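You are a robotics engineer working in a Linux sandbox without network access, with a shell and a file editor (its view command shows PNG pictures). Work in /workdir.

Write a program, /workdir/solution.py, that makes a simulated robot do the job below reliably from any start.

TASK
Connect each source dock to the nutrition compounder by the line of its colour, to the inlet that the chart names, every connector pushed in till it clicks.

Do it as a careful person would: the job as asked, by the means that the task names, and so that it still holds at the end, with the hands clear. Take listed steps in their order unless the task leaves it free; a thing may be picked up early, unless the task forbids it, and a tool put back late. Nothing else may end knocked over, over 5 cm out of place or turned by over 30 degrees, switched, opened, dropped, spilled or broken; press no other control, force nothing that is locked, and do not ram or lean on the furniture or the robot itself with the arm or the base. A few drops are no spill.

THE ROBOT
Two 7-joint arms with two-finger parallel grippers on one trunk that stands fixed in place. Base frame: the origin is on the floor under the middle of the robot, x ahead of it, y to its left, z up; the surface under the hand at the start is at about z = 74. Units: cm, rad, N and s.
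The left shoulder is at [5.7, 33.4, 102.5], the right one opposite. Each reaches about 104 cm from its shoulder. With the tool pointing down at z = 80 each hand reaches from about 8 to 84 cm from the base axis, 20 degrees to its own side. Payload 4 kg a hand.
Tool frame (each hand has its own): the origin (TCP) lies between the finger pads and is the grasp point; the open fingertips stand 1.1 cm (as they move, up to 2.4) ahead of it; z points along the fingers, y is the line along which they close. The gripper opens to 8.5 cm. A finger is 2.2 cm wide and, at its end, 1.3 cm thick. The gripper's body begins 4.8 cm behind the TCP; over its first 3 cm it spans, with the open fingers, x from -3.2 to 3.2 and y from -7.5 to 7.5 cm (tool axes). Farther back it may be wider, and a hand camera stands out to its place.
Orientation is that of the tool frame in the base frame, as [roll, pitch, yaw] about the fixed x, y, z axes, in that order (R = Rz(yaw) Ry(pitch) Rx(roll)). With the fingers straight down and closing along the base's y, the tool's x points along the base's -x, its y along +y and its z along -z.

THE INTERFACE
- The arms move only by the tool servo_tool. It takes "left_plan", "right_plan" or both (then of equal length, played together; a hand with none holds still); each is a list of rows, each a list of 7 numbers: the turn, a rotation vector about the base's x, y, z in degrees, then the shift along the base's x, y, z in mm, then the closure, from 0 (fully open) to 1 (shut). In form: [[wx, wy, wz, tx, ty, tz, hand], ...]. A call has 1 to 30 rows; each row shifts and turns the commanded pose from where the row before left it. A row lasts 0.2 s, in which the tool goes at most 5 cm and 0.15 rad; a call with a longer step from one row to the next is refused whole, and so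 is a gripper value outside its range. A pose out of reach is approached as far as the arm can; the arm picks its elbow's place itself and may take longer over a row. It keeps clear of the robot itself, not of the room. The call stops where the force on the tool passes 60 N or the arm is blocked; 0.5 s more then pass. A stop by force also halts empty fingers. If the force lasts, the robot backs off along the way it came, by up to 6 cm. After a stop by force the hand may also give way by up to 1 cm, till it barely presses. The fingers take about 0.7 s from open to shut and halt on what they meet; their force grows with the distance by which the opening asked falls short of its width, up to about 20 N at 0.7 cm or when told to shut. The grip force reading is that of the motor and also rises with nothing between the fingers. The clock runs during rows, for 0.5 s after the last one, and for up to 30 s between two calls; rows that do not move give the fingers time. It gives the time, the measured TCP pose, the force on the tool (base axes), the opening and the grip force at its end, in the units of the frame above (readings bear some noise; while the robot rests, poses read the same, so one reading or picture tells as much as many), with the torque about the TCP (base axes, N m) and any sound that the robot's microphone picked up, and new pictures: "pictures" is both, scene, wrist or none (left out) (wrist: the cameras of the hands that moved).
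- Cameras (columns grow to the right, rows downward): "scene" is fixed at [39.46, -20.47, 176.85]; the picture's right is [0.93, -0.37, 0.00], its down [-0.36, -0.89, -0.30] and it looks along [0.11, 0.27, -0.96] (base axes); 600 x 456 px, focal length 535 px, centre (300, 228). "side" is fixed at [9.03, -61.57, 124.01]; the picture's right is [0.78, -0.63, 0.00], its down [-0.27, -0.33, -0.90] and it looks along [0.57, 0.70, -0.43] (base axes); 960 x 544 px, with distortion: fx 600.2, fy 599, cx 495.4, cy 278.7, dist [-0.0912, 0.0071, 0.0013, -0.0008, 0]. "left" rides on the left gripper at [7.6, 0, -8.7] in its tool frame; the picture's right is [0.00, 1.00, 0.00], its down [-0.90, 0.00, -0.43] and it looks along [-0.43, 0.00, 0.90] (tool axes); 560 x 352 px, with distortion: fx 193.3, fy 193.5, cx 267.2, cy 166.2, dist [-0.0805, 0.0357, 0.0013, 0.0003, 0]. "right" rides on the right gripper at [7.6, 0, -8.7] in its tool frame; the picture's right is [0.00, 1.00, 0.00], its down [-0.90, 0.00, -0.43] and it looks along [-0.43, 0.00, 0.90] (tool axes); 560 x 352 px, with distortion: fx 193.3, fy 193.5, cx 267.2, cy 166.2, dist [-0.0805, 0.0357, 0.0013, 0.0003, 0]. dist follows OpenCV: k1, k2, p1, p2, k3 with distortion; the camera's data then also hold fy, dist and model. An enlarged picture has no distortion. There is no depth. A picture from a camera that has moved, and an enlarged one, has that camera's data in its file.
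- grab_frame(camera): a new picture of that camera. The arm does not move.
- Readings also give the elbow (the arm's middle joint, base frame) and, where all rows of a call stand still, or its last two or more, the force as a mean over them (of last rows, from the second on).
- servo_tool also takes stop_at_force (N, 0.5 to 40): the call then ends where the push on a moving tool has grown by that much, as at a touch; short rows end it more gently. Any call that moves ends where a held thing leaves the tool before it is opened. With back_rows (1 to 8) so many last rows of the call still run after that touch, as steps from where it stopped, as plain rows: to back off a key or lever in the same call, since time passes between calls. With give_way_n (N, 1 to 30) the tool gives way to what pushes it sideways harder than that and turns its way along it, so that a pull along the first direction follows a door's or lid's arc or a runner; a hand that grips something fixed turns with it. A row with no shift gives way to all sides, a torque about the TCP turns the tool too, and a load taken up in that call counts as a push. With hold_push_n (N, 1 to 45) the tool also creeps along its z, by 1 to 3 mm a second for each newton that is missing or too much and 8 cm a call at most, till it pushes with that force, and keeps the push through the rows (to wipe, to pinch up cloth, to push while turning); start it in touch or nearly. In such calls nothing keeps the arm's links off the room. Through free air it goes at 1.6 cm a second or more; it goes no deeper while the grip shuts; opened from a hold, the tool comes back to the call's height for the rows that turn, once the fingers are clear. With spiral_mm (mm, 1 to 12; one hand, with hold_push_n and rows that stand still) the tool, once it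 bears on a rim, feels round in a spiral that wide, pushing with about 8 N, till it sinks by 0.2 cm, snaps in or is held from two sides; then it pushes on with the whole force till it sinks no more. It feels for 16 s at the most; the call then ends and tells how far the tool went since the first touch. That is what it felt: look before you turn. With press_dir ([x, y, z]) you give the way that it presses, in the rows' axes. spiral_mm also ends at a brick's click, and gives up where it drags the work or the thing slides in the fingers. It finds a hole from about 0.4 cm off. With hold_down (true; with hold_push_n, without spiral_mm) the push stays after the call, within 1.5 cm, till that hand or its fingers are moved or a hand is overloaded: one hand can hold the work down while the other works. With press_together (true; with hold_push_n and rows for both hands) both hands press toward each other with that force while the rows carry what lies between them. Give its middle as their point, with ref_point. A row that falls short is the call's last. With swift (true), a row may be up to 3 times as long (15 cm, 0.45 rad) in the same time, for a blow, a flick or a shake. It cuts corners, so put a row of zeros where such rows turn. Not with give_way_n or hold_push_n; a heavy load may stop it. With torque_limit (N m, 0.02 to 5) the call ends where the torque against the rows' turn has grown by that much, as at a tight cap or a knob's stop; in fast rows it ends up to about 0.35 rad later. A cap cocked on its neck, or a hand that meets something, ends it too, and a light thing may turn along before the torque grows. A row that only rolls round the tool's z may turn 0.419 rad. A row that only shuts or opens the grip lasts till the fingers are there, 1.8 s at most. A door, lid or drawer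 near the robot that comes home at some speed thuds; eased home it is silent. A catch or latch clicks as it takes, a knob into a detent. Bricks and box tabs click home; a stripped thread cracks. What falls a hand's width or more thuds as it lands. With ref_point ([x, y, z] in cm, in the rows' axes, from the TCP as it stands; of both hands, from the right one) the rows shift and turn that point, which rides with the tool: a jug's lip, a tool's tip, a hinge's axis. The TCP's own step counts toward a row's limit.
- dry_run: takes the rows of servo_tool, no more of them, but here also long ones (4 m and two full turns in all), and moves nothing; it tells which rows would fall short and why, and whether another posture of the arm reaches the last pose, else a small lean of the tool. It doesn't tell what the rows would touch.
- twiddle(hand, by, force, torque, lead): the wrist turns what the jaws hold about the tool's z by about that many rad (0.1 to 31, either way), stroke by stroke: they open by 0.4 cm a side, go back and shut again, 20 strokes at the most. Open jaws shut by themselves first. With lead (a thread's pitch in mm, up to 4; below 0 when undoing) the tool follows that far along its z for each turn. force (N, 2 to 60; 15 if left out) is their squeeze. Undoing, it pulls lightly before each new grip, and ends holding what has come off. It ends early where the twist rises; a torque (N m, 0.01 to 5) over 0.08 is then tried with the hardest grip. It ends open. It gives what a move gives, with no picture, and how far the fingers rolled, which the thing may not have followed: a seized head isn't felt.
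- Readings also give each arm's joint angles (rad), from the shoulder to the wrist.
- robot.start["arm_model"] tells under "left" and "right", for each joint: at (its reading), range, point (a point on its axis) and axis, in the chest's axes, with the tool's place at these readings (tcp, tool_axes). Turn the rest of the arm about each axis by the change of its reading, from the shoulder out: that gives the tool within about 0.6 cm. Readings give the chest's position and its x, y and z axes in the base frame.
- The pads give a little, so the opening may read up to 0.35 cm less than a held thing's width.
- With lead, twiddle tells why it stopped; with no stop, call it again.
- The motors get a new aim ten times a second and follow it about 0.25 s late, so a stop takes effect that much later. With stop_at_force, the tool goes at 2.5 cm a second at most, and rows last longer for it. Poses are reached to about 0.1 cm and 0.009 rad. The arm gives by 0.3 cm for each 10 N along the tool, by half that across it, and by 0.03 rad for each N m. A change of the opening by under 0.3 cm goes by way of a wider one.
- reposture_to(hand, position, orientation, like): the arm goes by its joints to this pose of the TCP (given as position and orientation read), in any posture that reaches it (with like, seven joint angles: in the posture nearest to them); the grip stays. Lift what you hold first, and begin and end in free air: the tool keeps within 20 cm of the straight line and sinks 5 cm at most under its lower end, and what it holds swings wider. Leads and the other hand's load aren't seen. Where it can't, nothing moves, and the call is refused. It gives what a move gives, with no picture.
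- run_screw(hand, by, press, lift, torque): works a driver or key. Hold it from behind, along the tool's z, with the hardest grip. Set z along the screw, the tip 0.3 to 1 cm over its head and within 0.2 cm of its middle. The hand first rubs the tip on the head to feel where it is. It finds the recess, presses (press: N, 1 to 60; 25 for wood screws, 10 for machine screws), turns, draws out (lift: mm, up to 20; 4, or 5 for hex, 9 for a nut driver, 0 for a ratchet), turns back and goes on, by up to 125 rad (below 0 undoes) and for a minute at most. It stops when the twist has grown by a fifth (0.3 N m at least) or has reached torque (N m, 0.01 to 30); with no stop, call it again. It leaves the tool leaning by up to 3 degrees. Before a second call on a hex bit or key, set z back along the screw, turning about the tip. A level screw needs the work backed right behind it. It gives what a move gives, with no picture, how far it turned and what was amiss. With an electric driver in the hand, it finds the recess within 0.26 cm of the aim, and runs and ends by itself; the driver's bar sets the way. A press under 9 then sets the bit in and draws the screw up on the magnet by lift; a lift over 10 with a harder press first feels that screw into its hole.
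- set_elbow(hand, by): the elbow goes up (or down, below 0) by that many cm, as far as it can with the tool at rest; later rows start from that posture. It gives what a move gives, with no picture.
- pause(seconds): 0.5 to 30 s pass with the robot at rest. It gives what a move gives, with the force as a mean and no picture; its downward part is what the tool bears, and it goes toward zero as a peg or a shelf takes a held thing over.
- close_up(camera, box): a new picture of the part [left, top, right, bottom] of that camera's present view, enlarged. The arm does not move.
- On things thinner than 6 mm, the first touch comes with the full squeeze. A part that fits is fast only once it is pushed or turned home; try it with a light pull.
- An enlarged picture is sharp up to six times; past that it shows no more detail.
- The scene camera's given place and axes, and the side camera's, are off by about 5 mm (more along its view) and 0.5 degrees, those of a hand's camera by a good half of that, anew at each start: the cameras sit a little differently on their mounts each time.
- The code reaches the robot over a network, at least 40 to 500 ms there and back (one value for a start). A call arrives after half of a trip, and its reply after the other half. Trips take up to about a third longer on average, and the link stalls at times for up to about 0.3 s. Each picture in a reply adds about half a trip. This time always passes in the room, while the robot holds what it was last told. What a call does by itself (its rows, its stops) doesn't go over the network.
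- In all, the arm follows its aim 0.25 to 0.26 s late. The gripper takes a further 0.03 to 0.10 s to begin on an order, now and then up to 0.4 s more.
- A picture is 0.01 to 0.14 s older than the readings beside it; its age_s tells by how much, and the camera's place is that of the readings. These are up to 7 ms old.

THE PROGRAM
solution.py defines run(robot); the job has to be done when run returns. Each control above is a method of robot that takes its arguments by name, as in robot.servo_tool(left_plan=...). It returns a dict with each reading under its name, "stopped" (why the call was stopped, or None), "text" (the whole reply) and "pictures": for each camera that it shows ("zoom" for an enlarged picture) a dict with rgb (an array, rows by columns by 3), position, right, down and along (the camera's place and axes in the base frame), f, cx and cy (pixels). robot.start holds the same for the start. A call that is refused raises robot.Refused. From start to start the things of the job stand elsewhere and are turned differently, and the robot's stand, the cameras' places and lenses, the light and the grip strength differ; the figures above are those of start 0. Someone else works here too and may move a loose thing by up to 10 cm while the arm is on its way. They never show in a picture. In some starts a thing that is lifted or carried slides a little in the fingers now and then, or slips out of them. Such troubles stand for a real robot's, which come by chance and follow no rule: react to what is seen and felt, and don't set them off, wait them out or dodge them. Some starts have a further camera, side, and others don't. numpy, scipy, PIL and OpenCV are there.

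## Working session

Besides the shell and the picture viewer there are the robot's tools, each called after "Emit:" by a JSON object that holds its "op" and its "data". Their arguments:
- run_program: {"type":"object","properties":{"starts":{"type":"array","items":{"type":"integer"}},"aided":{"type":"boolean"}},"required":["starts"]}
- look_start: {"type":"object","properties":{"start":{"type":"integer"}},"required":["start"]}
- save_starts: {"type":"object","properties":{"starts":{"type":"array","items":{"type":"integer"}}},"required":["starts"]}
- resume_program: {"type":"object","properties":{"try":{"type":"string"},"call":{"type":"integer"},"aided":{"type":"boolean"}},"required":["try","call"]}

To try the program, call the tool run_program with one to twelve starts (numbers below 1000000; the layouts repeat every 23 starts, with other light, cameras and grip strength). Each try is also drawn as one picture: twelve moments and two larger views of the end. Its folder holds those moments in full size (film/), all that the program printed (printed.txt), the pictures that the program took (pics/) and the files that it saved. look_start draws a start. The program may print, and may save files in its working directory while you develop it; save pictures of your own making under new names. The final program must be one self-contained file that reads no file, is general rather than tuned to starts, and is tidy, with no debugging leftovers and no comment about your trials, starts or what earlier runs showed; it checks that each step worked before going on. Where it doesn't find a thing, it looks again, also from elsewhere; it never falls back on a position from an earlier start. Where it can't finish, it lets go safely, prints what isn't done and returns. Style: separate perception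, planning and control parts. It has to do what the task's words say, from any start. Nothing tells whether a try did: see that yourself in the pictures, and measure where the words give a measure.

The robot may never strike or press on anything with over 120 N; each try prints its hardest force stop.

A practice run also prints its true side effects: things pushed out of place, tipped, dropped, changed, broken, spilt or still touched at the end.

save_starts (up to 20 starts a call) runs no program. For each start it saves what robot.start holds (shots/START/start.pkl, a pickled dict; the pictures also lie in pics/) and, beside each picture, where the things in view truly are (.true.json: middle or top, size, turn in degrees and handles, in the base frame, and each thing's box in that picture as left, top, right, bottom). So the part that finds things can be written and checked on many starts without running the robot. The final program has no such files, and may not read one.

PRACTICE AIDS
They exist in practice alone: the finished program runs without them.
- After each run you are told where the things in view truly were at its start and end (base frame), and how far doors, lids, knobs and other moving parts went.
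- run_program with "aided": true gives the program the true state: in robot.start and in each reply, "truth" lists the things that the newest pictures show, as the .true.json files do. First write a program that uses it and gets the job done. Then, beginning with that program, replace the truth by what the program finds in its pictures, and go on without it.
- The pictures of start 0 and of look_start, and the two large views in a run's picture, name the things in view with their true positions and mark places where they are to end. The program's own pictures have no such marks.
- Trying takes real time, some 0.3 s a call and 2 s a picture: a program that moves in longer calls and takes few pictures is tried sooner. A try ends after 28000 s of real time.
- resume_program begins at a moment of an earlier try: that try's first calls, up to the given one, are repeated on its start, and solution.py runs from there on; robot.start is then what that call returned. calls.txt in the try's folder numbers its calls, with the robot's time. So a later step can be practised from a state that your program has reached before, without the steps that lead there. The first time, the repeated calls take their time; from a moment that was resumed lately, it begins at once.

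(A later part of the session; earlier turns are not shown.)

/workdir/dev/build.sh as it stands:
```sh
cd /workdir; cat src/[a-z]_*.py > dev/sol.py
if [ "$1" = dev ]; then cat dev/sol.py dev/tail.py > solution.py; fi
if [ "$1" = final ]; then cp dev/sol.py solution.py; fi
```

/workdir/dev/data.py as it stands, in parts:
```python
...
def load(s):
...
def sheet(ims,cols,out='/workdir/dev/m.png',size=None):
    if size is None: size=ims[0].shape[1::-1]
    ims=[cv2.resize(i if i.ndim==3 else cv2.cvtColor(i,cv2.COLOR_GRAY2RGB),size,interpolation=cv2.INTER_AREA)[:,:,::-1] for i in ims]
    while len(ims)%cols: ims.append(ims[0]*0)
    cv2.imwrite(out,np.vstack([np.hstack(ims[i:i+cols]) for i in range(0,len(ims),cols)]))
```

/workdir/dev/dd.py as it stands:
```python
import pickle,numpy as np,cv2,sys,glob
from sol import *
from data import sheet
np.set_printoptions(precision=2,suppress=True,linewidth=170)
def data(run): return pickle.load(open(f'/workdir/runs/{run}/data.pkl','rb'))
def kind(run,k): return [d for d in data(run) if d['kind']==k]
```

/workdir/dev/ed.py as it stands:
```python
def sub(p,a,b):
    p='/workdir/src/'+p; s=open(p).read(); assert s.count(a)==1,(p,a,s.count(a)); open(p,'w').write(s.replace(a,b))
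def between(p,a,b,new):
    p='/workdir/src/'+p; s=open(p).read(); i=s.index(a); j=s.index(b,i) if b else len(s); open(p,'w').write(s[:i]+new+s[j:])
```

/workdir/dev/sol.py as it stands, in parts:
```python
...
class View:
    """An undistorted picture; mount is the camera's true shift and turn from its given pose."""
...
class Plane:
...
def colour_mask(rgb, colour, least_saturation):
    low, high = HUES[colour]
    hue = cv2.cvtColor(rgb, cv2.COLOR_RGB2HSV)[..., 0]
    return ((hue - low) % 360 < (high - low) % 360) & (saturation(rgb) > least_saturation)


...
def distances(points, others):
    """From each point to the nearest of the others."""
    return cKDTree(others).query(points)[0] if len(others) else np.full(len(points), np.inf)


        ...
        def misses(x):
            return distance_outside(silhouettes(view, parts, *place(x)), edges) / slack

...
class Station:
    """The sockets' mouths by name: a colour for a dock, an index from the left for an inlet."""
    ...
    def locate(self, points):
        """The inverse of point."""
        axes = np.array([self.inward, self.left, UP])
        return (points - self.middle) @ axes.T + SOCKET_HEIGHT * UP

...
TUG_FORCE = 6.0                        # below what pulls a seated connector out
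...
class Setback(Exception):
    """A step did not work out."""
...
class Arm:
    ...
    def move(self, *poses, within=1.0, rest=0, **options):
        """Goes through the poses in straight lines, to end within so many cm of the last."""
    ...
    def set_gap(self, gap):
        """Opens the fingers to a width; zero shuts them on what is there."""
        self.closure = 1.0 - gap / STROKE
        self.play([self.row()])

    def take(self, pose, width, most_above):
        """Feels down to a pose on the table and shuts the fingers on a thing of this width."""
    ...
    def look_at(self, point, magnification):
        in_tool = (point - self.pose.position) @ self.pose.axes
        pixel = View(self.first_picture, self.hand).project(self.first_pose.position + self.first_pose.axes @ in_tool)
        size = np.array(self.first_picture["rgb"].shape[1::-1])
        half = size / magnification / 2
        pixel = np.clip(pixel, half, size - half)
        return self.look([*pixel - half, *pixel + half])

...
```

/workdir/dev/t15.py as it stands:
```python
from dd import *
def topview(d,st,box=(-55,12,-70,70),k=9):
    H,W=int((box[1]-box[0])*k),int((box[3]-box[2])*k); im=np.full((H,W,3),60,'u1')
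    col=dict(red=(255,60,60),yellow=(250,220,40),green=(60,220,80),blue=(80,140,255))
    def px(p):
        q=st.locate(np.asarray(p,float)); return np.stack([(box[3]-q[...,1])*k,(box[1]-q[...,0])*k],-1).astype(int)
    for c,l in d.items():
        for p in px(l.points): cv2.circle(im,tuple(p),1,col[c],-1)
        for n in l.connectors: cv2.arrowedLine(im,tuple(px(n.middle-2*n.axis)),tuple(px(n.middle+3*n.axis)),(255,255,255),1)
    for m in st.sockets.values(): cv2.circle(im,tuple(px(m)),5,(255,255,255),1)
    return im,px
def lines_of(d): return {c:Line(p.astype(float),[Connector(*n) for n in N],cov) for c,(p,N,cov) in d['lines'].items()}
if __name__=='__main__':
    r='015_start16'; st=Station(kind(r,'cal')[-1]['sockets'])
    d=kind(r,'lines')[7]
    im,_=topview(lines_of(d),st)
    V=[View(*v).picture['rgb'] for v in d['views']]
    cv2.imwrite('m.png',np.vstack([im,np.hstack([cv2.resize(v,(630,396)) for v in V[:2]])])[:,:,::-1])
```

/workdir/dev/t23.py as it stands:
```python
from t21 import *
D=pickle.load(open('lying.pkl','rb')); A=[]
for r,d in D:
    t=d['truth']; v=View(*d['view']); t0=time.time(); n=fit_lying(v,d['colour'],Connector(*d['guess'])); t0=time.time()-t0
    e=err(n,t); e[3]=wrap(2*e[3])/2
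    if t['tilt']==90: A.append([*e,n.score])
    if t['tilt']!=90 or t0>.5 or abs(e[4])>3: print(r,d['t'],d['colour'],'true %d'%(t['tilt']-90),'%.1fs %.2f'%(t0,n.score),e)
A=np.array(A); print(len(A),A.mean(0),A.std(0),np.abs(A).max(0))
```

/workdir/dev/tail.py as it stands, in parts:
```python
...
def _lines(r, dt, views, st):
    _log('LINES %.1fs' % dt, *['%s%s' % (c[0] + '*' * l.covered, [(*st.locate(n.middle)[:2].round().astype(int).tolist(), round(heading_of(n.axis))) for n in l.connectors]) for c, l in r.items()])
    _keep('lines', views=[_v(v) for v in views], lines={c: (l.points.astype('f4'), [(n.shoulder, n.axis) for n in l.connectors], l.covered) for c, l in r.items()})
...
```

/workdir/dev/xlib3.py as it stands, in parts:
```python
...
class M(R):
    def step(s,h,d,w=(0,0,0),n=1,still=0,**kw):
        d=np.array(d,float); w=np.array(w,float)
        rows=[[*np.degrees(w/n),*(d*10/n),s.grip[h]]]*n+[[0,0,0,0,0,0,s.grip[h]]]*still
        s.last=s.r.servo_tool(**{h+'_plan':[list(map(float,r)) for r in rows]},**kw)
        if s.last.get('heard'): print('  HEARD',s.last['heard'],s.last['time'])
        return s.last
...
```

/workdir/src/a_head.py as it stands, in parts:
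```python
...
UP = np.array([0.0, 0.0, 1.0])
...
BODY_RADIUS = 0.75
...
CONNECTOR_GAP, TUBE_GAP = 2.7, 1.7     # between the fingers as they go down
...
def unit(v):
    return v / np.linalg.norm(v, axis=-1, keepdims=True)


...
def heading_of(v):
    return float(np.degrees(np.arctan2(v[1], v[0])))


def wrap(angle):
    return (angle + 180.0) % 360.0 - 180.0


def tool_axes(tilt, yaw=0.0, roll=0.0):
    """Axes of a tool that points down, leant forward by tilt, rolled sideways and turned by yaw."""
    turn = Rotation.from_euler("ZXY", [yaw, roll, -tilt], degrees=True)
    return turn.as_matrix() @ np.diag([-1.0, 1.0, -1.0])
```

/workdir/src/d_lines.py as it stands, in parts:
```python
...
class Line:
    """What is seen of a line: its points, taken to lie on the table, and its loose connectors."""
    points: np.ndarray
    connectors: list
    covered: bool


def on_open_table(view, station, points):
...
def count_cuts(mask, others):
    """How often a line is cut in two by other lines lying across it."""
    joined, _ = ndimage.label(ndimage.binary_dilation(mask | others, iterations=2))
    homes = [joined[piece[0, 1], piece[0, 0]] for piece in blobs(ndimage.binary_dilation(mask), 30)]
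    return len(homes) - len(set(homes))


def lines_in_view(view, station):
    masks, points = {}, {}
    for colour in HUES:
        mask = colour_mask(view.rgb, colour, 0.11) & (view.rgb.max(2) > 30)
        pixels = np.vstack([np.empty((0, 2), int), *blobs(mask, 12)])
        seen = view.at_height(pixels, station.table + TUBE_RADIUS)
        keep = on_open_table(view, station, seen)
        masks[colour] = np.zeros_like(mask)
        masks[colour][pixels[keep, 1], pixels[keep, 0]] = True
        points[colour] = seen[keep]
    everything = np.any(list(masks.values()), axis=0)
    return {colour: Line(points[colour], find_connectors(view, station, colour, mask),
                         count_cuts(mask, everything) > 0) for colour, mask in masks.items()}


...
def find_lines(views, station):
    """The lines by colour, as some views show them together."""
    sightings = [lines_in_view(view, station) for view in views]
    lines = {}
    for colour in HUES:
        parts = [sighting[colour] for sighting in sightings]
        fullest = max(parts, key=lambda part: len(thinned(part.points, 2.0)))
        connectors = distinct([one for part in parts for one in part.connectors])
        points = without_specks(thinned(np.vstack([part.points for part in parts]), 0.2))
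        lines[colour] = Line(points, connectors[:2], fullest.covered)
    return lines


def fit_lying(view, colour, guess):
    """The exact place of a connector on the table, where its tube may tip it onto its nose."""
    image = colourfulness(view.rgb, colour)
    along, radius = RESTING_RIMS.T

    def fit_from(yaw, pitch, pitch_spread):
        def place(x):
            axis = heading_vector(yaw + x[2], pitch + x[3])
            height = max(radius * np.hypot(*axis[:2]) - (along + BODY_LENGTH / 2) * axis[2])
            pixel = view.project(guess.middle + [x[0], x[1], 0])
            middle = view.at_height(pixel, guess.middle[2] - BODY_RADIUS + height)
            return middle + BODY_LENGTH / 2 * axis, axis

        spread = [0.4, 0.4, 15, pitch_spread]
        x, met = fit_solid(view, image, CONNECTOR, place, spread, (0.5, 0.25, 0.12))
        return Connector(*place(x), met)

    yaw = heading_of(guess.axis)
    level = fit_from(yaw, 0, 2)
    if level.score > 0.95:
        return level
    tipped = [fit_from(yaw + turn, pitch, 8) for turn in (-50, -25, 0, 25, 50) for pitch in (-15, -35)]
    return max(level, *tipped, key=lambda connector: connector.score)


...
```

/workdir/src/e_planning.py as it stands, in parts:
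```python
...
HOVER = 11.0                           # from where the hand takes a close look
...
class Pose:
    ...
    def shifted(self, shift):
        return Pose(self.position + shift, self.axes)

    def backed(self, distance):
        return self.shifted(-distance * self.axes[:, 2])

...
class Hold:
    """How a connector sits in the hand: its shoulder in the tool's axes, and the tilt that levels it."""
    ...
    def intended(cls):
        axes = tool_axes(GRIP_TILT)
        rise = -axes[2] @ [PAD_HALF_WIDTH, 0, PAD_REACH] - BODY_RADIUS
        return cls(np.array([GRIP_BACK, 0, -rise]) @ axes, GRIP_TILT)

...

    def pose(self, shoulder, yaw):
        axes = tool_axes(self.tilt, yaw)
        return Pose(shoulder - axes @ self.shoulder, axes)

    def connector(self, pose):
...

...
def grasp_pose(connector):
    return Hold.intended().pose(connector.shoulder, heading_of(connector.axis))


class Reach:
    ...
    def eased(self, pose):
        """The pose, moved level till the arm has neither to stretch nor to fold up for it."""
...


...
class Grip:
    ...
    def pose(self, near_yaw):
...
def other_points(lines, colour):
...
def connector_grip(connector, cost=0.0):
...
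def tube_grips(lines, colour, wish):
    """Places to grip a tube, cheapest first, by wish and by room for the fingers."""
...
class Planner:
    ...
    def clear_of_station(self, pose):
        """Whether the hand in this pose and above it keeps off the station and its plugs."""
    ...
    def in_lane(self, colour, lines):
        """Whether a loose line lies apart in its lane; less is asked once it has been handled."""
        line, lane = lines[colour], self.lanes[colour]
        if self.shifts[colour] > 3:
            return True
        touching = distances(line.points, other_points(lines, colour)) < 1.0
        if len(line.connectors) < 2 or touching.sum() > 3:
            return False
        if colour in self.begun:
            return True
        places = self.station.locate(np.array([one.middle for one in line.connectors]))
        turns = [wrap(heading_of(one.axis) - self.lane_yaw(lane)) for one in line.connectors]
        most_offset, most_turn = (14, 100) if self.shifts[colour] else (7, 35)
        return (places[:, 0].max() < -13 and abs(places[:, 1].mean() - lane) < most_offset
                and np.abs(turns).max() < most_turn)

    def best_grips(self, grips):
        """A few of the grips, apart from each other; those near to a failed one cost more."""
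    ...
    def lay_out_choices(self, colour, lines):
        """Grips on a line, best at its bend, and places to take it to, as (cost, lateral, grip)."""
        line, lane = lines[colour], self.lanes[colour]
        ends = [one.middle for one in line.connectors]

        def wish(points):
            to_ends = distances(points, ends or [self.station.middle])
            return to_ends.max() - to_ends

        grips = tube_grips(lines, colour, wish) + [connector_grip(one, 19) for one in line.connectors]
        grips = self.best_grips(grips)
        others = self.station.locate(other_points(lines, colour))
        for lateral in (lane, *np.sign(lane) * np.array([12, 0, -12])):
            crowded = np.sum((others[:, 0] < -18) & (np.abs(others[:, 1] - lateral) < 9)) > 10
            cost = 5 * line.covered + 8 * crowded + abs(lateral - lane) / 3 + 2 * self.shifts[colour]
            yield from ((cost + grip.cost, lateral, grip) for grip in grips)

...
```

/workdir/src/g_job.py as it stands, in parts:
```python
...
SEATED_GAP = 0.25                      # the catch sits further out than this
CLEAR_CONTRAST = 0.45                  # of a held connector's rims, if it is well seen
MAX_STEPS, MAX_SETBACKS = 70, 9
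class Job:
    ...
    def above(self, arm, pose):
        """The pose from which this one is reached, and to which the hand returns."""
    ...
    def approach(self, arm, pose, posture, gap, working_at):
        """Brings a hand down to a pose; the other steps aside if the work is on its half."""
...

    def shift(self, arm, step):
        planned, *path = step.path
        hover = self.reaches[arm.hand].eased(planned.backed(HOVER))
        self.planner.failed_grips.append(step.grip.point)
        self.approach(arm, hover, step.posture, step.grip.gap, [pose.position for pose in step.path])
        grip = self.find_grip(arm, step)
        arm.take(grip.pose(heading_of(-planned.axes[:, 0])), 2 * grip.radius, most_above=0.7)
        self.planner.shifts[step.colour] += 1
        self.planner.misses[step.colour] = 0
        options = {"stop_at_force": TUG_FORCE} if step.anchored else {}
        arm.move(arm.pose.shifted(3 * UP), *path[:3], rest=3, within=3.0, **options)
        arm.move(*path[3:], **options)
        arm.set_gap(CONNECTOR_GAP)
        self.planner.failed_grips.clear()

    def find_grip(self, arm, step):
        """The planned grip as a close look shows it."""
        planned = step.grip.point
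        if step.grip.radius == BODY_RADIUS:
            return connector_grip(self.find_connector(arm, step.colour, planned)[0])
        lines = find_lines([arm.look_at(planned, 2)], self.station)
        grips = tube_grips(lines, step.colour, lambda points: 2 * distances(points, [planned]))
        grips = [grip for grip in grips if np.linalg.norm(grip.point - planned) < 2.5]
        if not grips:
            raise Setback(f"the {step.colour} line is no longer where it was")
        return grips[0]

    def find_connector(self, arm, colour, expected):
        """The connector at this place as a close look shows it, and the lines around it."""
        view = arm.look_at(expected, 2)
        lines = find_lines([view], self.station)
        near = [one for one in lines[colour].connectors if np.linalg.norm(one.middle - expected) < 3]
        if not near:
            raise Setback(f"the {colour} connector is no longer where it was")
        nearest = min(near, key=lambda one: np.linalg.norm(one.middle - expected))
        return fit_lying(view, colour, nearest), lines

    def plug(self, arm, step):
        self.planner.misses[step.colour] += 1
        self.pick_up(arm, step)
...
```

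```bash
cd /workdir/dev; cat > e1.py <<'E'
from ed import *
sub('d_lines.py','level = fit_from(yaw, 0, 2)\n    if level.score > 0.95:','level = fit_from(yaw, 0, 0.1)\n    if level.score > 0.93:')
E
python3 e1.py; cd ..; sh dev/build.sh; cd dev; python3 t23.py | grep -v "016_start16 [4-9]"; cat t10.py
```

```text
015_start4 563.6 blue true 4 0.2s 1.00 [-0.09  0.04 -0.06 -0.2  -3.98]
015_start4 615.5 blue true 8 0.9s 1.00 [-0.15  0.1   0.12  3.66  3.38]
015_start8 304.0 red true -6 0.8s 1.00 [-0.09 -0.09  0.02 -1.21 -1.58]
016_start12 256.5 green true 0 0.9s 0.90 [-0.05  0.05  0.02 -0.58  0.  ]
016_start12 585.2 red true -8 0.8s 1.00 [-0.02 -0.    0.09  1.8  -3.65]
016_start12 636.2 red true -16 0.9s 0.97 [-0.08 -0.01  0.11 -2.6  -6.08]
016_start15 460.4 yellow true 5 1.0s 0.99 [-0.12  0.23  0.22 -1.85  9.64]
016_start15 517.8 yellow true 2 0.2s 1.00 [-0.03 -0.14 -0.04  1.33 -1.98]
016_start16 1174.7 blue true 0 1.1s 0.94 [-0.15 -0.03  0.06 -0.37  1.59]
016_start16 1216.9 blue true 0 1.0s 0.93 [-0.06  0.07  0.05 -0.84  1.21]
016_start9 372.6 green true -6 1.0s 1.00 [-0.03  0.27  0.16 -3.96 -5.41]
016_start9 529.1 red true -13 1.1s 0.96 [-0.02 -0.2   0.12 -3.53 -2.72]
65 [-0.08  0.01 -0.01 -0.32  0.06  0.99] [0.08 0.15 0.04 0.56 0.24 0.02] [0.25 0.37 0.09 1.33 1.59 1.  ]
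from dd import *
import time
runs=sys.argv[1:] or ['013_start0','013_start13']
H=[d for r in runs for d in kind(r,'held') if d['truth']]
def fit2(view,colour,expected,rims,k=8,w=0.06,mode=0,spread=(0.4,0.25,8)):
    left=np.cross(UP,expected.axis)
    if mode==0: image=colourfulness(view.rgb,colour)*np.clip(view.rgb.max(2)/60,0,1)
    elif mode==1: image=np.sqrt(np.ptp(view.rgb,axis=2)*colour_mask(view.rgb,colour,0))
    else: image=np.ptp(view.rgb,axis=2)*colour_mask(view.rgb,colour,0)
    image=ndimage.gaussian_filter(image,1.5); image/=np.percentile(image,95)
    s,r,a=np.array([(s,r,sg*a) for s,r,A in rims for a in A for sg in (-1,1)]).T; a=np.radians(a)
    def score(X):
        pitch=np.radians(X[:,3])[:,None,None]
        axis=np.cos(pitch)*expected.axis+np.sin(pitch)*UP; up=np.cross(axis,left)
        c=(expected.middle+X[:,:3]@np.array([expected.axis,UP,left]))[:,None]+(s[:,None]+BODY_LENGTH/2)*axis
        rad=np.cos(a)[:,None]*up+np.sin(a)[:,None]*left
        px=view.project(np.array([c+(r[:,None]+e)*rad for e in (-w,w)]))
        i,o=ndimage.map_coordinates(image,[px[...,1],px[...,0]],order=1,mode='nearest')
        return (i-o).mean(1)
    best=np.zeros(4); sp=np.array([spread[0],spread[1],.1,spread[2]])
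    X=np.array(list(product(np.arange(-1.6,1.01,.1),np.arange(-.7,.71,.1),(-.08,0,.08),np.arange(-24,25,3))))
    S=score(X); top=S.max(); best=X[(k*S/top-np.log1p((X/sp)**2).sum(1)*.5).argmax()]
    X=best+np.array(list(product(np.arange(-.4,.41,.05),np.arange(-.25,.26,.025),np.arange(-.08,.09,.04),np.arange(-4,4.1,1))))
    S=score(X); L=k*S/S.max()-np.log1p((X/sp)**2).sum(1)*.5; W=np.exp(8*(L-L.max())); x=W@X/W.sum()
    axis=heading_vector(heading_of(expected.axis),x[3])
    return Connector(expected.middle+x[0]*expected.axis+x[1]*UP+BODY_LENGTH/2*axis,axis,S.max())
def ev(f,show=False):
    E=[]
    for d in H:
        v=View(*d['view']); t=d['truth']; n=f(v,d['colour'],Connector(*d['guess']))
        E.append([*(n.shoulder-.9*n.axis-t['centre'])[[0,2]],np.degrees(np.arcsin(n.axis[2]))-(t['tilt']-90),n.score])
    E=np.array(E)
    if show: print(E.T)
    print('   median',np.median(E,0),'sd',E.std(0),'max',np.abs(E).max(0))
if __name__=='__main__':
    print('prior'); ev(lambda v,c,e:e)
    print('old'); ev(fit_held)
    for name,rims in dict(a=[(0,.75,range(5,75,10)),(-2.4,.75,range(95,140,10)),(-3.3,.4,(90,)),(-3.6,.38,(90,110))],
                      b=[(-.05,.75,range(5,75,10)),(-2.4,.75,range(95,140,10)),(-3.3,.4,(90,)),(-3.6,.38,(90,110))]).items():
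        for mode in (0,1,2):
            t=time.time(); print(name,mode); ev(lambda v,c,e:fit2(v,c,e,rims,mode=mode),mode==1)
    print((time.time()-t)/len(H))
```

```bash
cd /workdir/dev; cat > e1.py <<'E'
from ed import *
sub('a_head.py','def wrap(angle):','''def pitch_of(v):
    return float(np.degrees(np.arcsin(unit(v)[2])))


def wrap(angle):''')
sub('e_planning.py','''    def pose(self, shoulder, yaw):
        axes = tool_axes(self.tilt, yaw)
''','''    def pose(self, shoulder, yaw, pitch=0.0):
        axes = tool_axes(self.tilt + pitch, yaw)
''')
sub('e_planning.py','''    return Hold.intended().pose(connector.shoulder, heading_of(connector.axis))''','''    axis = connector.axis
    return Hold.intended().pose(connector.shoulder, heading_of(axis), pitch_of(axis))''')
E
python3 e1.py; cd ..; sh dev/build.sh; cd dev; cat > t24.py <<'E'
from dd import *
import os
D=[]
for r in sorted(os.listdir('../runs')):
    if r[:3] in ('013','014','015','016'):
        try: D+=[(r,d) for d in kind(r,'held') if d['truth']]
        except Exception as e: print(r,e)
pickle.dump(D,open('held.pkl','wb')); print(len(D))
ims=[]
for r,d in D:
    if r=='016_start16' and d['t']>1100 or (r,d['colour'])==('016_start9','blue'):
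        v=View(*d['view']); ch=np.ptp(v.rgb,axis=2)*colour_mask(v.rgb,d['colour'],0); ch=ndimage.gaussian_filter(ch,1.2); ch/=np.percentile(ch,97)
        ims+= [v.picture['rgb'],np.clip(ch*200,0,255).astype('u1')]; print(r,d['t'],d['result'][2])
sheet(ims[0::2][:3]+ims[1::2][:3]+ims[0::2][3:6]+ims[1::2][3:6],3,size=(480,302))
E
python3 t24.py
```

```text
014_start0 [Errno 2] No such file or directory: '/workdir/runs/014_start0/data.pkl'
100
016_start16 1141.5 0.7239023251893817
016_start16 1187.5 0.45728656549847974
016_start16 1228.2 0.42526862579913494
016_start16 1308.4 0.7760083061404572
016_start16 1360.9 0.7001818603988055
016_start9 619.7 0.8067461340106161
016_start9 668.6 0.7241230535921802
```

View /workdir/dev/m.png

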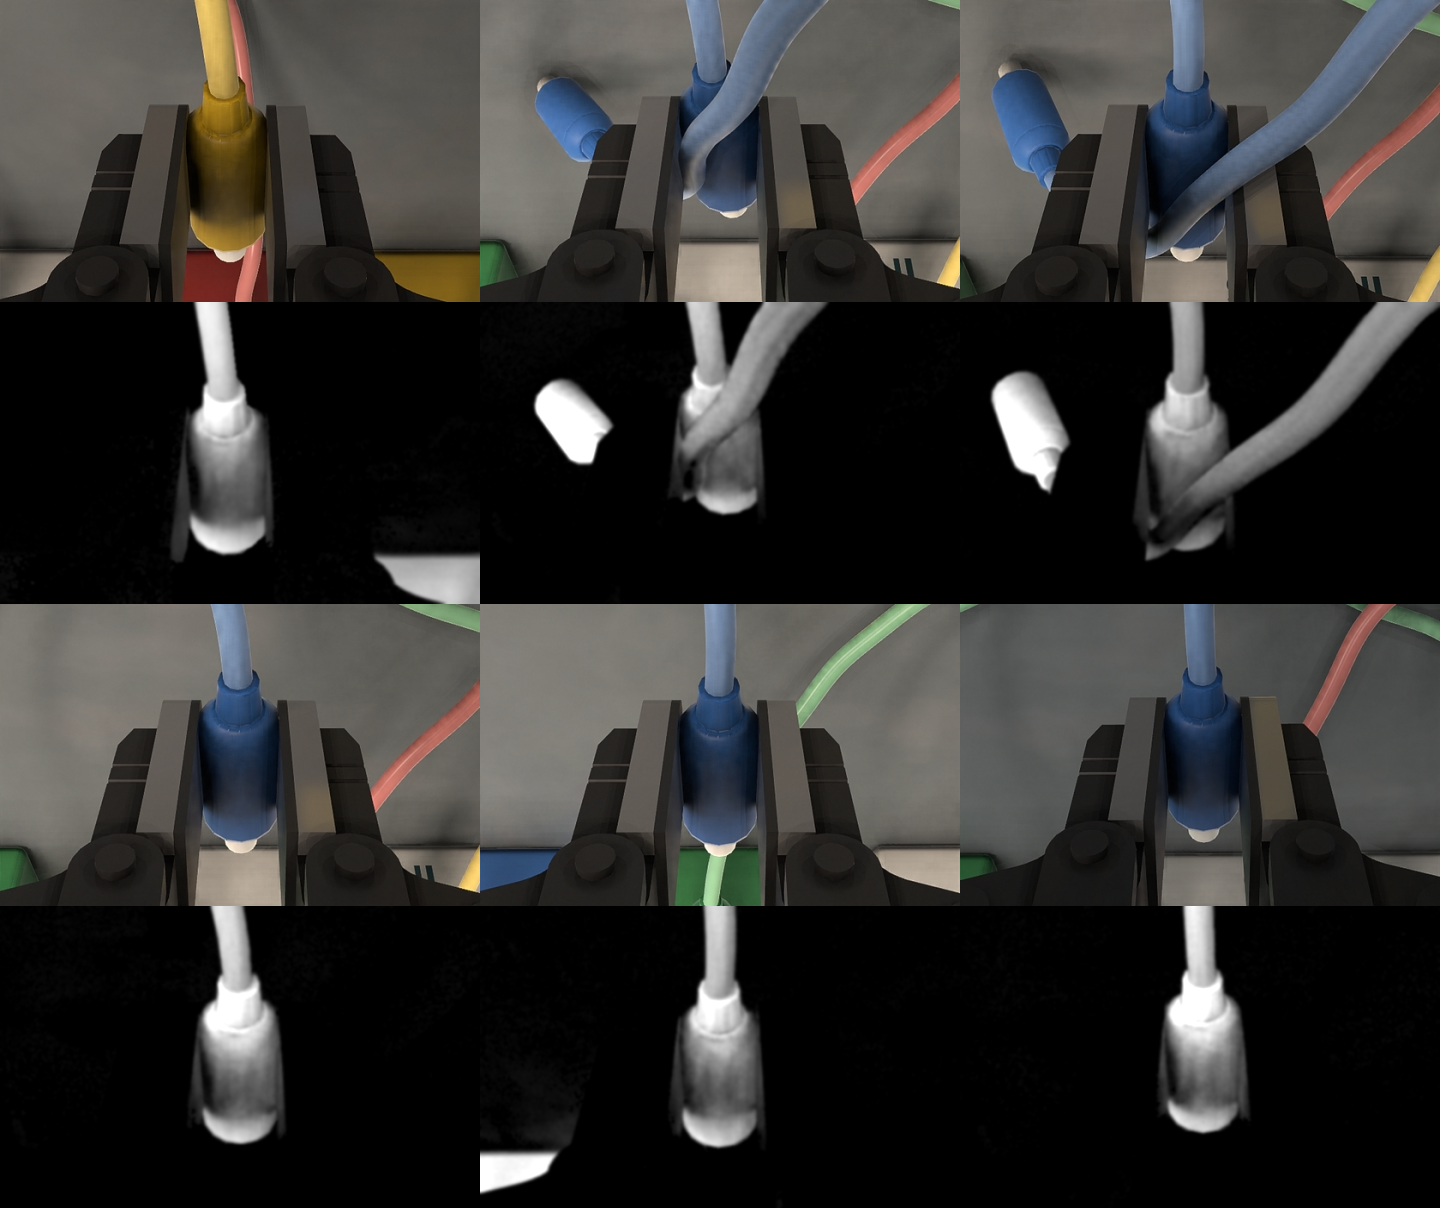

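```bash
cd /workdir/dev; cat > t25.py <<'E'
from t15 import *
D=pickle.load(open('held.pkl','rb'))
print(np.sort([d['result'][2] for r,d in D if r[:3]>'014']))
r='016_start16'; st=Station(kind(r,'cal')[-1]['sockets']); ims=[]
for d in kind(r,'lying'):
    if 1170<d['t']<1300: ims.append(View(*d['view']).picture['rgb'])
for d in kind(r,'lines'):
    if 'step' in d and (1160<d['t']<1290 or 275<d['t']<310): ims.append(topview(lines_of(d),st,(-50,5,-70,18),6)[0]); print(d['t'])
sheet(ims,3,size=(500,314))
E
python3 t25.py
```

```text
[0.24 0.24 0.24 0.4  0.43 0.45 0.46 0.47 0.58 0.59 0.61 0.61 0.62 0.65 0.65 0.65 0.66 0.67 0.67 0.67 0.68 0.68 0.68 0.69 0.69 0.7  0.7  0.7  0.7  0.7  0.7  0.71 0.71
 0.71 0.71 0.71 0.71 0.72 0.72 0.72 0.72 0.72 0.72 0.72 0.72 0.73 0.73 0.73 0.73 0.73 0.74 0.74 0.74 0.74 0.74 0.74 0.74 0.74 0.74 0.74 0.74 0.75 0.75 0.75 0.75 0.75
 0.75 0.76 0.76 0.76 0.77 0.77 0.77 0.78 0.78 0.78 0.78 0.78 0.79 0.81]
279.8
307.6
1166.3
1204.8
1246.2
1285.1
```

View /workdir/dev/m.png

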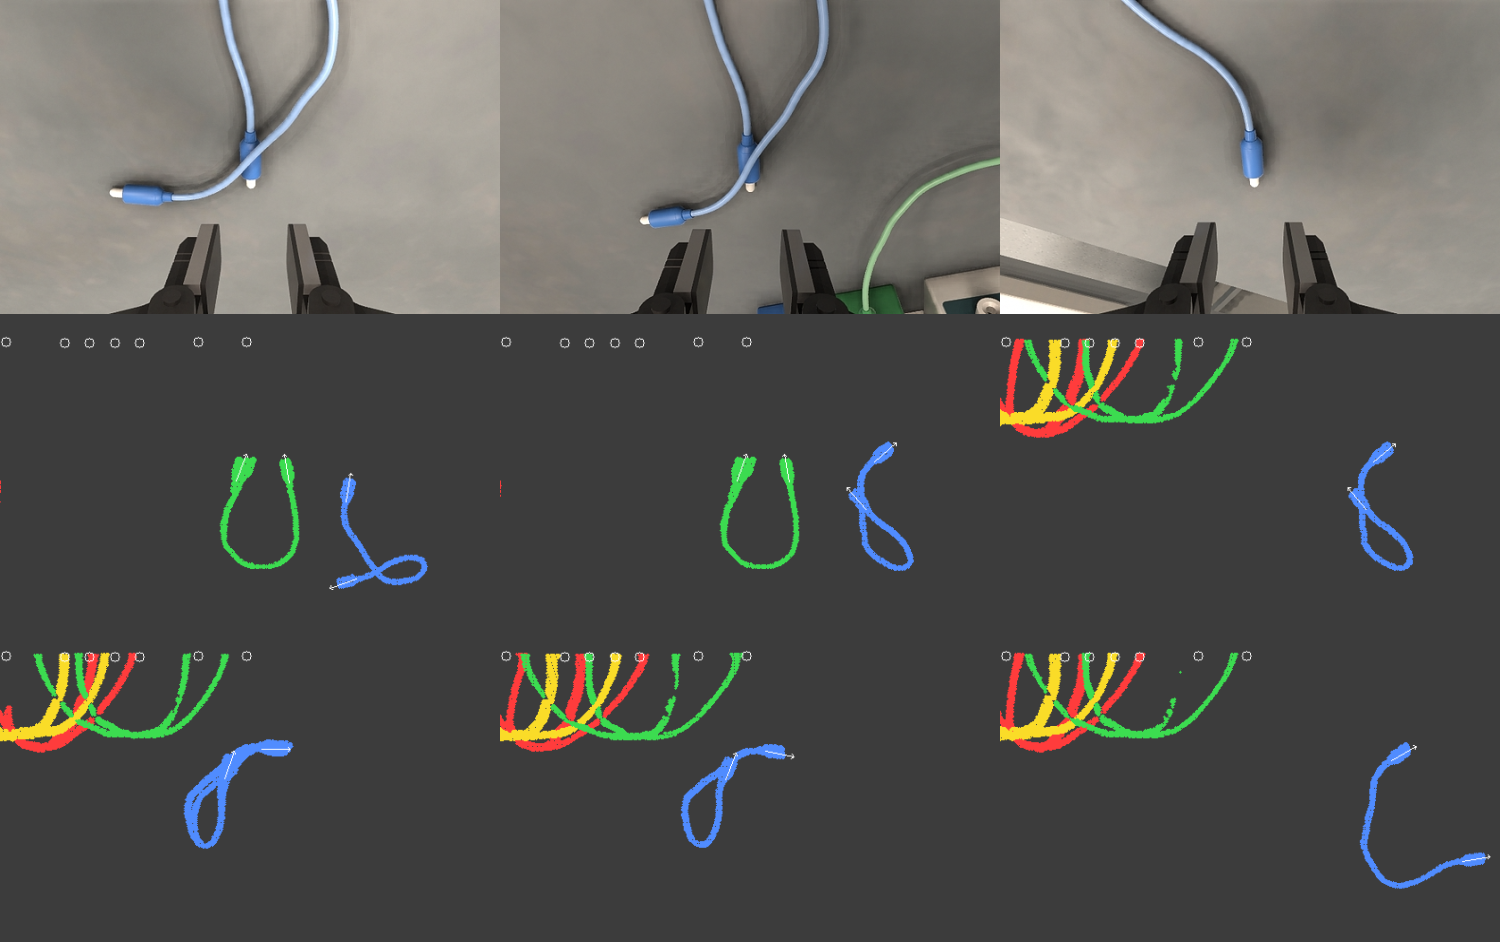

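```bash
cd /workdir/dev; cat > e1.py <<'E'
from ed import *
sub('d_lines.py','''    covered: bool
''','''    covered: bool
    looped: bool
''')
sub('d_lines.py','''def lines_in_view(view, station):''','''def has_loop(mask):
    return np.sum(ndimage.binary_fill_holes(mask) & ~mask) > 150


def lines_in_view(view, station):''')
sub('d_lines.py','''                         count_cuts(mask, everything) > 0) for colour, mask in masks.items()}''','''                         count_cuts(mask, everything) > 0, has_loop(mask))
            for colour, mask in masks.items()}''')
sub('d_lines.py','''        lines[colour] = Line(points, connectors[:2], fullest.covered)''','''        lines[colour] = replace(fullest, points=points, connectors=connectors[:2])''')
between('e_planning.py','        if self.shifts[colour] > 3:','        turns = [','''        if self.shifts[colour] > 4:
            return True
        touching = distances(line.points, other_points(lines, colour)) < 1.0
        if len(line.connectors) < 2 or line.looped or touching.sum() > 3:
            return False
        places = self.station.locate(np.array([one.middle for one in line.connectors]))
        if np.linalg.norm(places[0] - places[1]) < 4:
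            return False
        if colour in self.begun:
            return True
''')
between('e_planning.py','        grips = tube_grips(lines, colour, wish) + [connector_grip(one, 19)','        others = self.station','''        def end_cost(end):
            """A loop that has lasted through a lay-out is drawn out by the end that is freest."""
            stubborn = line.looped and self.shifts[colour]
            return -np.linalg.norm(end.middle - line.points.mean(0)) if stubborn else 19

        grips = [connector_grip(one, end_cost(one)) for one in line.connectors]
        grips = self.best_grips(grips + tube_grips(lines, colour, wish))
''')
sub('g_job.py','CLEAR_CONTRAST = 0.45 ','CLEAR_CONTRAST = 0.52 ')
between('g_job.py','    def shift(self, arm, step):','    def find_connector(self','''    def shift(self, arm, step):
        self.planner.failed_grips.append(step.grip.point)
        grip = self.go_to_grip(arm, step)
        pose = grip.pose(heading_of(-arm.pose.axes[:, 0]))
        if not self.planner.clear_of_station(pose):
            raise Setback(f"there is no room to take the {step.colour} line")
        arm.take(pose, 2 * grip.radius, most_above=0.7)
        self.planner.shifts[step.colour] += 1
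        self.planner.misses[step.colour] = 0
        options = {"stop_at_force": TUG_FORCE} if step.anchored else {}
        arm.move(arm.pose.shifted(3 * UP), *step.path[1:4], rest=3, within=3.0, **options)
        arm.move(*step.path[4:], **options)
        arm.set_gap(CONNECTOR_GAP)
        self.planner.failed_grips.clear()

    def go_to_grip(self, arm, step):
        """Brings the hand over the planned grip, and returns it as close looks show it."""
        reach, grip = self.reaches[arm.hand], step.grip
        self.approach(arm, reach.eased(step.path[0].backed(HOVER)), step.posture, grip.gap,
                      [pose.position for pose in step.path])
        if grip.radius == BODY_RADIUS:
            return connector_grip(self.find_connector(arm, step.colour, grip.point)[0])
        # A tube that hangs from a socket is seen beside its place, except from straight above.
        for within in (6.0, 4.0, 2.5) if step.anchored else (2.5,):
            last, grip = grip, self.find_tube(arm, step.colour, grip.point, within)
            if not step.anchored or np.linalg.norm(grip.point - last.point) < 1.0:
                break
            arm.move(reach.eased(grip.pose(heading_of(-arm.pose.axes[:, 0])).backed(HOVER)), rest=1)
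        return grip

    def find_tube(self, arm, colour, expected, within):
        """A grip on the tube near this place, as a close look shows it."""
        lines = find_lines([arm.look_at(expected, 2)], self.station)
        for grip in tube_grips(lines, colour, lambda points: 2 * distances(points, [expected])):
            if np.linalg.norm(grip.point - expected) < within:
                return grip
        raise Setback(f"the {colour} line is no longer where it was")

''')
E
python3 e1.py; sed -i 's/\[Connector(\*n) for n in N\],cov)/[Connector(*n) for n in N],cov,False)/' t15.py; sed -i "s/c\[0\] + '\*' \* l.covered/c[0] + '*' * l.covered + '@' * int(l.looped)/" tail.py; cd ..; sh dev/build.sh dev; cd dev; cat > t25.py <<'E'
from t15 import *
import os
for r in ['016_start16','016_start12','016_start9']:
    st=Station(kind(r,'cal')[-1]['sockets']); o=[]
    for d in kind(r,'lines'):
        if 'step' in d:
            L=find_lines([View(*v) for v in d['views']],st); o.append('%d:'%d['t']+''.join(c[0] for c,l in L.items() if l.looped))
    print(r,*o)
E
python3 t25.py
```

```text
016_start16 70: 112: 154: 199: 240:b 279:b 307:b 360:b 392:b 430:b 455: 475:b 510:b 548:b 574: 608:b 633:b 670: 689:b 706:b 744:b 781:b 818: 836:b 854:b 877: 911:b 975:b 1026:b 1075:b 1121:b 1166:b 1204:b 1246:b 1285: 1339:
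016_start12 70: 114:g 164:g 207:g 243:g 297: 385:g 435: 455:g 485: 526: 572: 627: 677: 727: 773: 824:
016_start9 70: 113: 144: 173: 215:b 245:b 279:b 323:b 360:b 418:b 468:b 519:b 566:b 599: 647: 695: 744:
```

Emit:
{"op": "run_program", "data": {"starts": [17,21,22,1,19,39], "aided": true}}

```text
start 17: the program ran to its end; ended at 704 s after 374 calls; force stops 0; side effects: none; picture: runs/018_start17/film.png
truly, at the start (base frame, cm): yellow line middle [46.8, -13.7, 74.5]; yellow connector middle [56.5, -4.5, 74.8], turned -77.0 degrees; yellow connector middle [59.3, -18.3, 74.7], turned -79.0 degrees; red line middle [56.4, 27.7, 74.3]; red connector middle [69.0, 31.9, 74.7], turned -103.0 degrees; red connector middle [65.8, 18.3, 74.7], turned -103.0 degrees; green line middle [62.1, -39.7, 74.3]; green connector middle [67.8, -27.8, 74.7], turned -57.0 degrees; green connector middle [75.3, -39.5, 74.7], turned -57.0 degrees; blue line middle [49.7, -1.6, 74.3]; blue connector middle [62.3, 3.6, 74.7], turned -100.0 degrees; blue connector middle [59.2, -10.5, 74.7], turned -97.0 degrees; glucose bottle middle [76.3, 12.0, 87.9], turned -90.0 degrees; sterile water bottle middle [76.2, -30.5, 87.9], turned -90.0 degrees; saline bottle middle [76.2, -22.0, 87.9], turned -90.0 degrees; amino acid bottle middle [76.3, 20.5, 87.9], turned -90.0 degrees
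truly, at the end (base frame, cm): yellow line middle [60.1, 8.7, 77.3]; yellow connector middle [70.1, 20.5, 79.0], turned -90.0 degrees; yellow connector middle [70.1, -2.8, 79.0], turned -90.0 degrees; red line middle [59.7, 2.3, 76.7]; red connector middle [70.1, 12.0, 79.0], turned -90.0 degrees; red connector middle [70.1, -7.2, 79.0], turned -90.0 degrees; green line middle [60.2, -10.2, 77.1]; green connector middle [70.1, 1.6, 79.0], turned -90.0 degrees; green connector middle [70.1, -22.0, 79.0], turned -90.0 degrees; blue line middle [59.5, -21.0, 76.9]; blue connector middle [70.1, -11.6, 79.0], turned -90.0 degrees; blue connector middle [70.1, -30.5, 79.0], turned -90.0 degrees
All eight connectors have clicked in.

start 21: the program ran to its end; ended at 639 s after 388 calls; force stops 0; side effects: none; picture: runs/018_start21/film.png
truly, at the start (base frame, cm): yellow line middle [48.5, -6.1, 74.4]; yellow connector middle [57.4, 3.7, 74.8], turned -74.0 degrees; yellow connector middle [61.4, -9.7, 74.7], turned -74.0 degrees; red line middle [51.8, 26.7, 74.3]; red connector middle [63.4, 33.1, 74.7], turned -93.0 degrees; red connector middle [62.7, 19.1, 74.7], turned -93.0 degrees; green line middle [55.0, -28.0, 74.3]; green connector middle [68.2, -26.4, 74.7], turned -115.0 degrees; green connector middle [62.3, -39.1, 74.7], turned -115.0 degrees; blue line middle [56.2, 6.1, 74.3]; blue connector middle [69.2, 9.1, 74.7], turned -109.0 degrees; blue connector middle [64.7, -4.2, 74.7], turned -109.0 degrees; amino acid bottle middle [76.3, 20.5, 87.9], turned -90.0 degrees; glucose bottle middle [76.3, 12.0, 87.9], turned -90.0 degrees; saline bottle middle [76.2, -22.0, 87.9], turned -90.0 degrees; sterile water bottle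 middle [76.2, -30.5, 87.9], turned -90.0 degrees
truly, at the end (base frame, cm): yellow line middle [60.0, 8.7, 77.0]; yellow connector middle [70.0, 20.5, 79.0], turned -90.0 degrees; yellow connector middle [70.1, -2.8, 78.9], turned -90.0 degrees; red line middle [59.6, 2.3, 76.7]; red connector middle [70.1, 12.0, 79.0], turned -90.0 degrees; red connector middle [70.1, -7.2, 79.0], turned -90.0 degrees; green line middle [60.3, -10.1, 76.7]; green connector middle [70.1, 1.6, 79.0], turned -90.0 degrees; green connector middle [70.1, -22.0, 79.0], turned -90.0 degrees; blue line middle [59.6, -21.1, 76.6]; blue connector middle [70.1, -11.6, 79.0], turned -90.0 degrees; blue connector middle [70.1, -30.5, 78.9], turned -89.0 degrees
All eight connectors have clicked in.

start 22: the program ran to its end; ended at 682 s after 393 calls; force stops 0; side effects: none; picture: runs/018_start22/film.png
truly, at the start (base frame, cm): yellow line middle [54.5, -13.8, 74.4]; yellow connector middle [61.3, -3.3, 74.7], turned -60.0 degrees; yellow connector middle [68.3, -15.4, 74.7], turned -60.0 degrees; red line middle [48.5, 27.4, 74.3]; red connector middle [57.4, 37.2, 74.7], turned -74.0 degrees; red connector middle [61.3, 23.8, 74.7], turned -74.0 degrees; green line middle [42.3, -26.5, 74.3]; green connector middle [54.2, -20.6, 74.7], turned -96.0 degrees; green connector middle [52.8, -34.5, 74.7], turned -96.0 degrees; blue line middle [57.5, -1.0, 74.3]; blue connector middle [69.1, 5.4, 74.7], turned -93.0 degrees; blue connector middle [68.4, -8.5, 74.7], turned -93.0 degrees; glucose bottle middle [76.3, 17.0, 87.9], turned -90.0 degrees; amino acid bottle middle [76.3, 25.5, 87.9], turned -90.0 degrees; saline bottle middle [76.2, -17.0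, 87.9], turned -90.0 degrees; sterile water bottle middle [76.2, -25.5, 87.9], turned -90.0 degrees
truly, at the end (base frame, cm): yellow line middle [60.1, 14.5, 77.3]; yellow connector middle [70.2, 25.5, 79.0], turned -90.0 degrees; yellow connector middle [70.1, 2.2, 79.0], turned -90.0 degrees; red line middle [59.7, 7.3, 76.6]; red connector middle [70.1, 17.0, 79.0], turned -90.0 degrees; red connector middle [70.1, -2.2, 79.0], turned -90.0 degrees; green line middle [60.2, -5.1, 77.1]; green connector middle [70.1, 6.6, 79.0], turned -90.0 degrees; green connector middle [70.1, -17.0, 79.0], turned -90.0 degrees; blue line middle [59.5, -15.9, 76.9]; blue connector middle [70.1, -6.6, 79.0], turned -90.0 degrees; blue connector middle [70.1, -25.5, 79.0], turned -90.0 degrees
All eight connectors have clicked in.

start 1: the program ran to its end; ended at 662 s after 389 calls; force stops 0; side effects: none; picture: runs/018_start1/film.png
truly, at the start (base frame, cm): yellow line middle [50.8, -12.3, 74.3]; yellow connector middle [61.8, -4.6, 74.7], turned -85.0 degrees; yellow connector middle [62.5, -18.6, 74.7], turned -88.0 degrees; red line middle [50.5, 37.4, 74.3]; red connector middle [63.7, 38.5, 74.7], turned -117.0 degrees; red connector middle [57.4, 26.0, 74.7], turned -117.0 degrees; green line middle [50.6, -13.8, 74.5]; green connector middle [63.8, -13.5, 74.7], turned -121.0 degrees; green connector middle [56.7, -25.6, 74.7], turned -121.0 degrees; blue line middle [53.3, 18.9, 74.3]; blue connector middle [66.6, 18.1, 74.7], turned -125.0 degrees; blue connector middle [58.5, 6.7, 74.7], turned -125.0 degrees; saline bottle middle [76.2, -17.0, 87.9], turned -90.0 degrees; sterile water bottle middle [76.2, -25.5, 87.9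], turned -90.0 degrees; glucose bottle middle [76.3, 17.0, 87.9], turned -90.0 degrees; amino acid bottle middle [76.3, 25.5, 87.9], turned -90.0 degrees
truly, at the end (base frame, cm): yellow line middle [60.1, 13.7, 77.1]; yellow connector middle [70.1, 25.5, 79.0], turned -90.0 degrees; yellow connector middle [70.1, 2.2, 79.0], turned -90.0 degrees; red line middle [59.6, 7.3, 76.7]; red connector middle [70.2, 17.0, 79.0], turned -90.0 degrees; red connector middle [70.1, -2.2, 79.0], turned -90.0 degrees; green line middle [60.3, -5.1, 76.7]; green connector middle [70.1, 6.6, 79.0], turned -90.0 degrees; green connector middle [70.1, -17.0, 78.9], turned -90.0 degrees; blue line middle [59.6, -16.0, 76.7]; blue connector middle [70.1, -6.6, 79.0], turned -90.0 degrees; blue connector middle [70.1, -25.5, 79.0], turned -90.0 degrees
All eight connectors have clicked in.

start 19: the program ran to its end; ended at 718 s after 385 calls; force stops 0; side effects: none; picture: runs/018_start19/film.png
truly, at the start (base frame, cm): yellow line middle [51.7, -4.9, 74.3]; yellow connector middle [59.2, 6.0, 74.7], turned -66.0 degrees; yellow connector middle [64.9, -6.8, 74.7], turned -66.0 degrees; red line middle [50.7, 46.8, 74.3]; red connector middle [63.3, 51.1, 74.7], turned -103.0 degrees; red connector middle [60.1, 37.4, 74.7], turned -103.0 degrees; green line middle [59.7, -20.3, 74.3]; green connector middle [70.2, -12.2, 74.7], turned -84.0 degrees; green connector middle [71.7, -26.1, 74.7], turned -84.0 degrees; blue line middle [56.9, 21.8, 74.3]; blue connector middle [67.7, 29.6, 74.7], turned -86.0 degrees; blue connector middle [68.7, 15.6, 74.7], turned -86.0 degrees; saline bottle middle [76.2, -7.0, 87.9], turned -90.0 degrees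; glucose bottle middle [76.3, 27.0, 87.9], turned -90.0 degrees; amino acid bottle middle [76.3, 35.5, 87.9], turned -90.0 degrees; sterile water bottle middle [76.2, -15.5, 87.9], turned -90.0 degrees
truly, at the end (base frame, cm): yellow line middle [60.1, 23.7, 77.2]; yellow connector middle [70.2, 35.5, 79.0], turned -90.0 degrees; yellow connector middle [70.1, 12.2, 79.0], turned -90.0 degrees; red line middle [59.6, 17.3, 76.8]; red connector middle [70.2, 27.0, 79.0], turned -90.0 degrees; red connector middle [70.2, 7.8, 79.0], turned -90.0 degrees; green line middle [60.3, 4.9, 76.8]; green connector middle [70.1, 16.6, 79.0], turned -90.0 degrees; green connector middle [70.1, -7.0, 79.0], turned -90.0 degrees; blue line middle [59.5, -6.0, 76.8]; blue connector middle [70.1, 3.4, 79.0], turned -90.0 degrees; blue connector middle [70.1, -15.5, 79.0], turned -90.0 degrees
All eight connectors have clicked in.

start 39: the program ran to its end; ended at 686 s after 380 calls; force stops 0; side effects: none; picture: runs/018_start39/film.png
truly, at the start (base frame, cm): yellow line middle [55.9, -0.8, 74.3]; yellow connector middle [68.5, 3.6, 74.7], turned -102.0 degrees; yellow connector middle [65.5, -10.0, 74.7], turned -102.0 degrees; red line middle [55.6, 18.5, 74.3]; red connector middle [61.7, 28.0, 74.7], turned -53.0 degrees; red connector middle [70.0, 16.7, 74.7], turned -53.0 degrees; green line middle [64.9, -30.4, 74.3]; green connector middle [69.6, -18.0, 74.7], turned -53.0 degrees; green connector middle [78.1, -29.1, 74.7], turned -53.0 degrees; blue line middle [54.5, 19.8, 74.5]; blue connector middle [67.9, 24.9, 74.7], turned -110.0 degrees; blue connector middle [63.2, 11.7, 74.7], turned -110.0 degrees; saline bottle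 middle [76.2, -12.0, 87.9], turned -90.0 degrees; sterile water bottle middle [76.2, -20.5, 87.9], turned -90.0 degrees; glucose bottle middle [76.3, 22.0, 87.9], turned -90.0 degrees; amino acid bottle middle [76.3, 30.5, 87.9], turned -90.0 degrees
truly, at the end (base frame, cm): yellow line middle [60.0, 18.6, 77.4]; yellow connector middle [70.1, 30.5, 79.0], turned -90.0 degrees; yellow connector middle [70.1, 7.2, 79.0], turned -90.0 degrees; red line middle [60.2, 14.5, 76.6]; red connector middle [70.2, 22.0, 79.0], turned -90.0 degrees; red connector middle [70.1, 2.8, 79.0], turned -90.0 degrees; green line middle [60.2, -0.1, 77.1]; green connector middle [70.1, 11.6, 79.0], turned -90.0 degrees; green connector middle [70.1, -12.0, 79.0], turned -90.0 degrees; blue line middle [59.8, -12.8, 77.0]; blue connector middle [70.1, -1.6, 79.0], turned -90.0 degrees; blue connector middle [70.1, -20.5, 79.0], turned -90.0 degrees
All eight connectors have clicked in.
```

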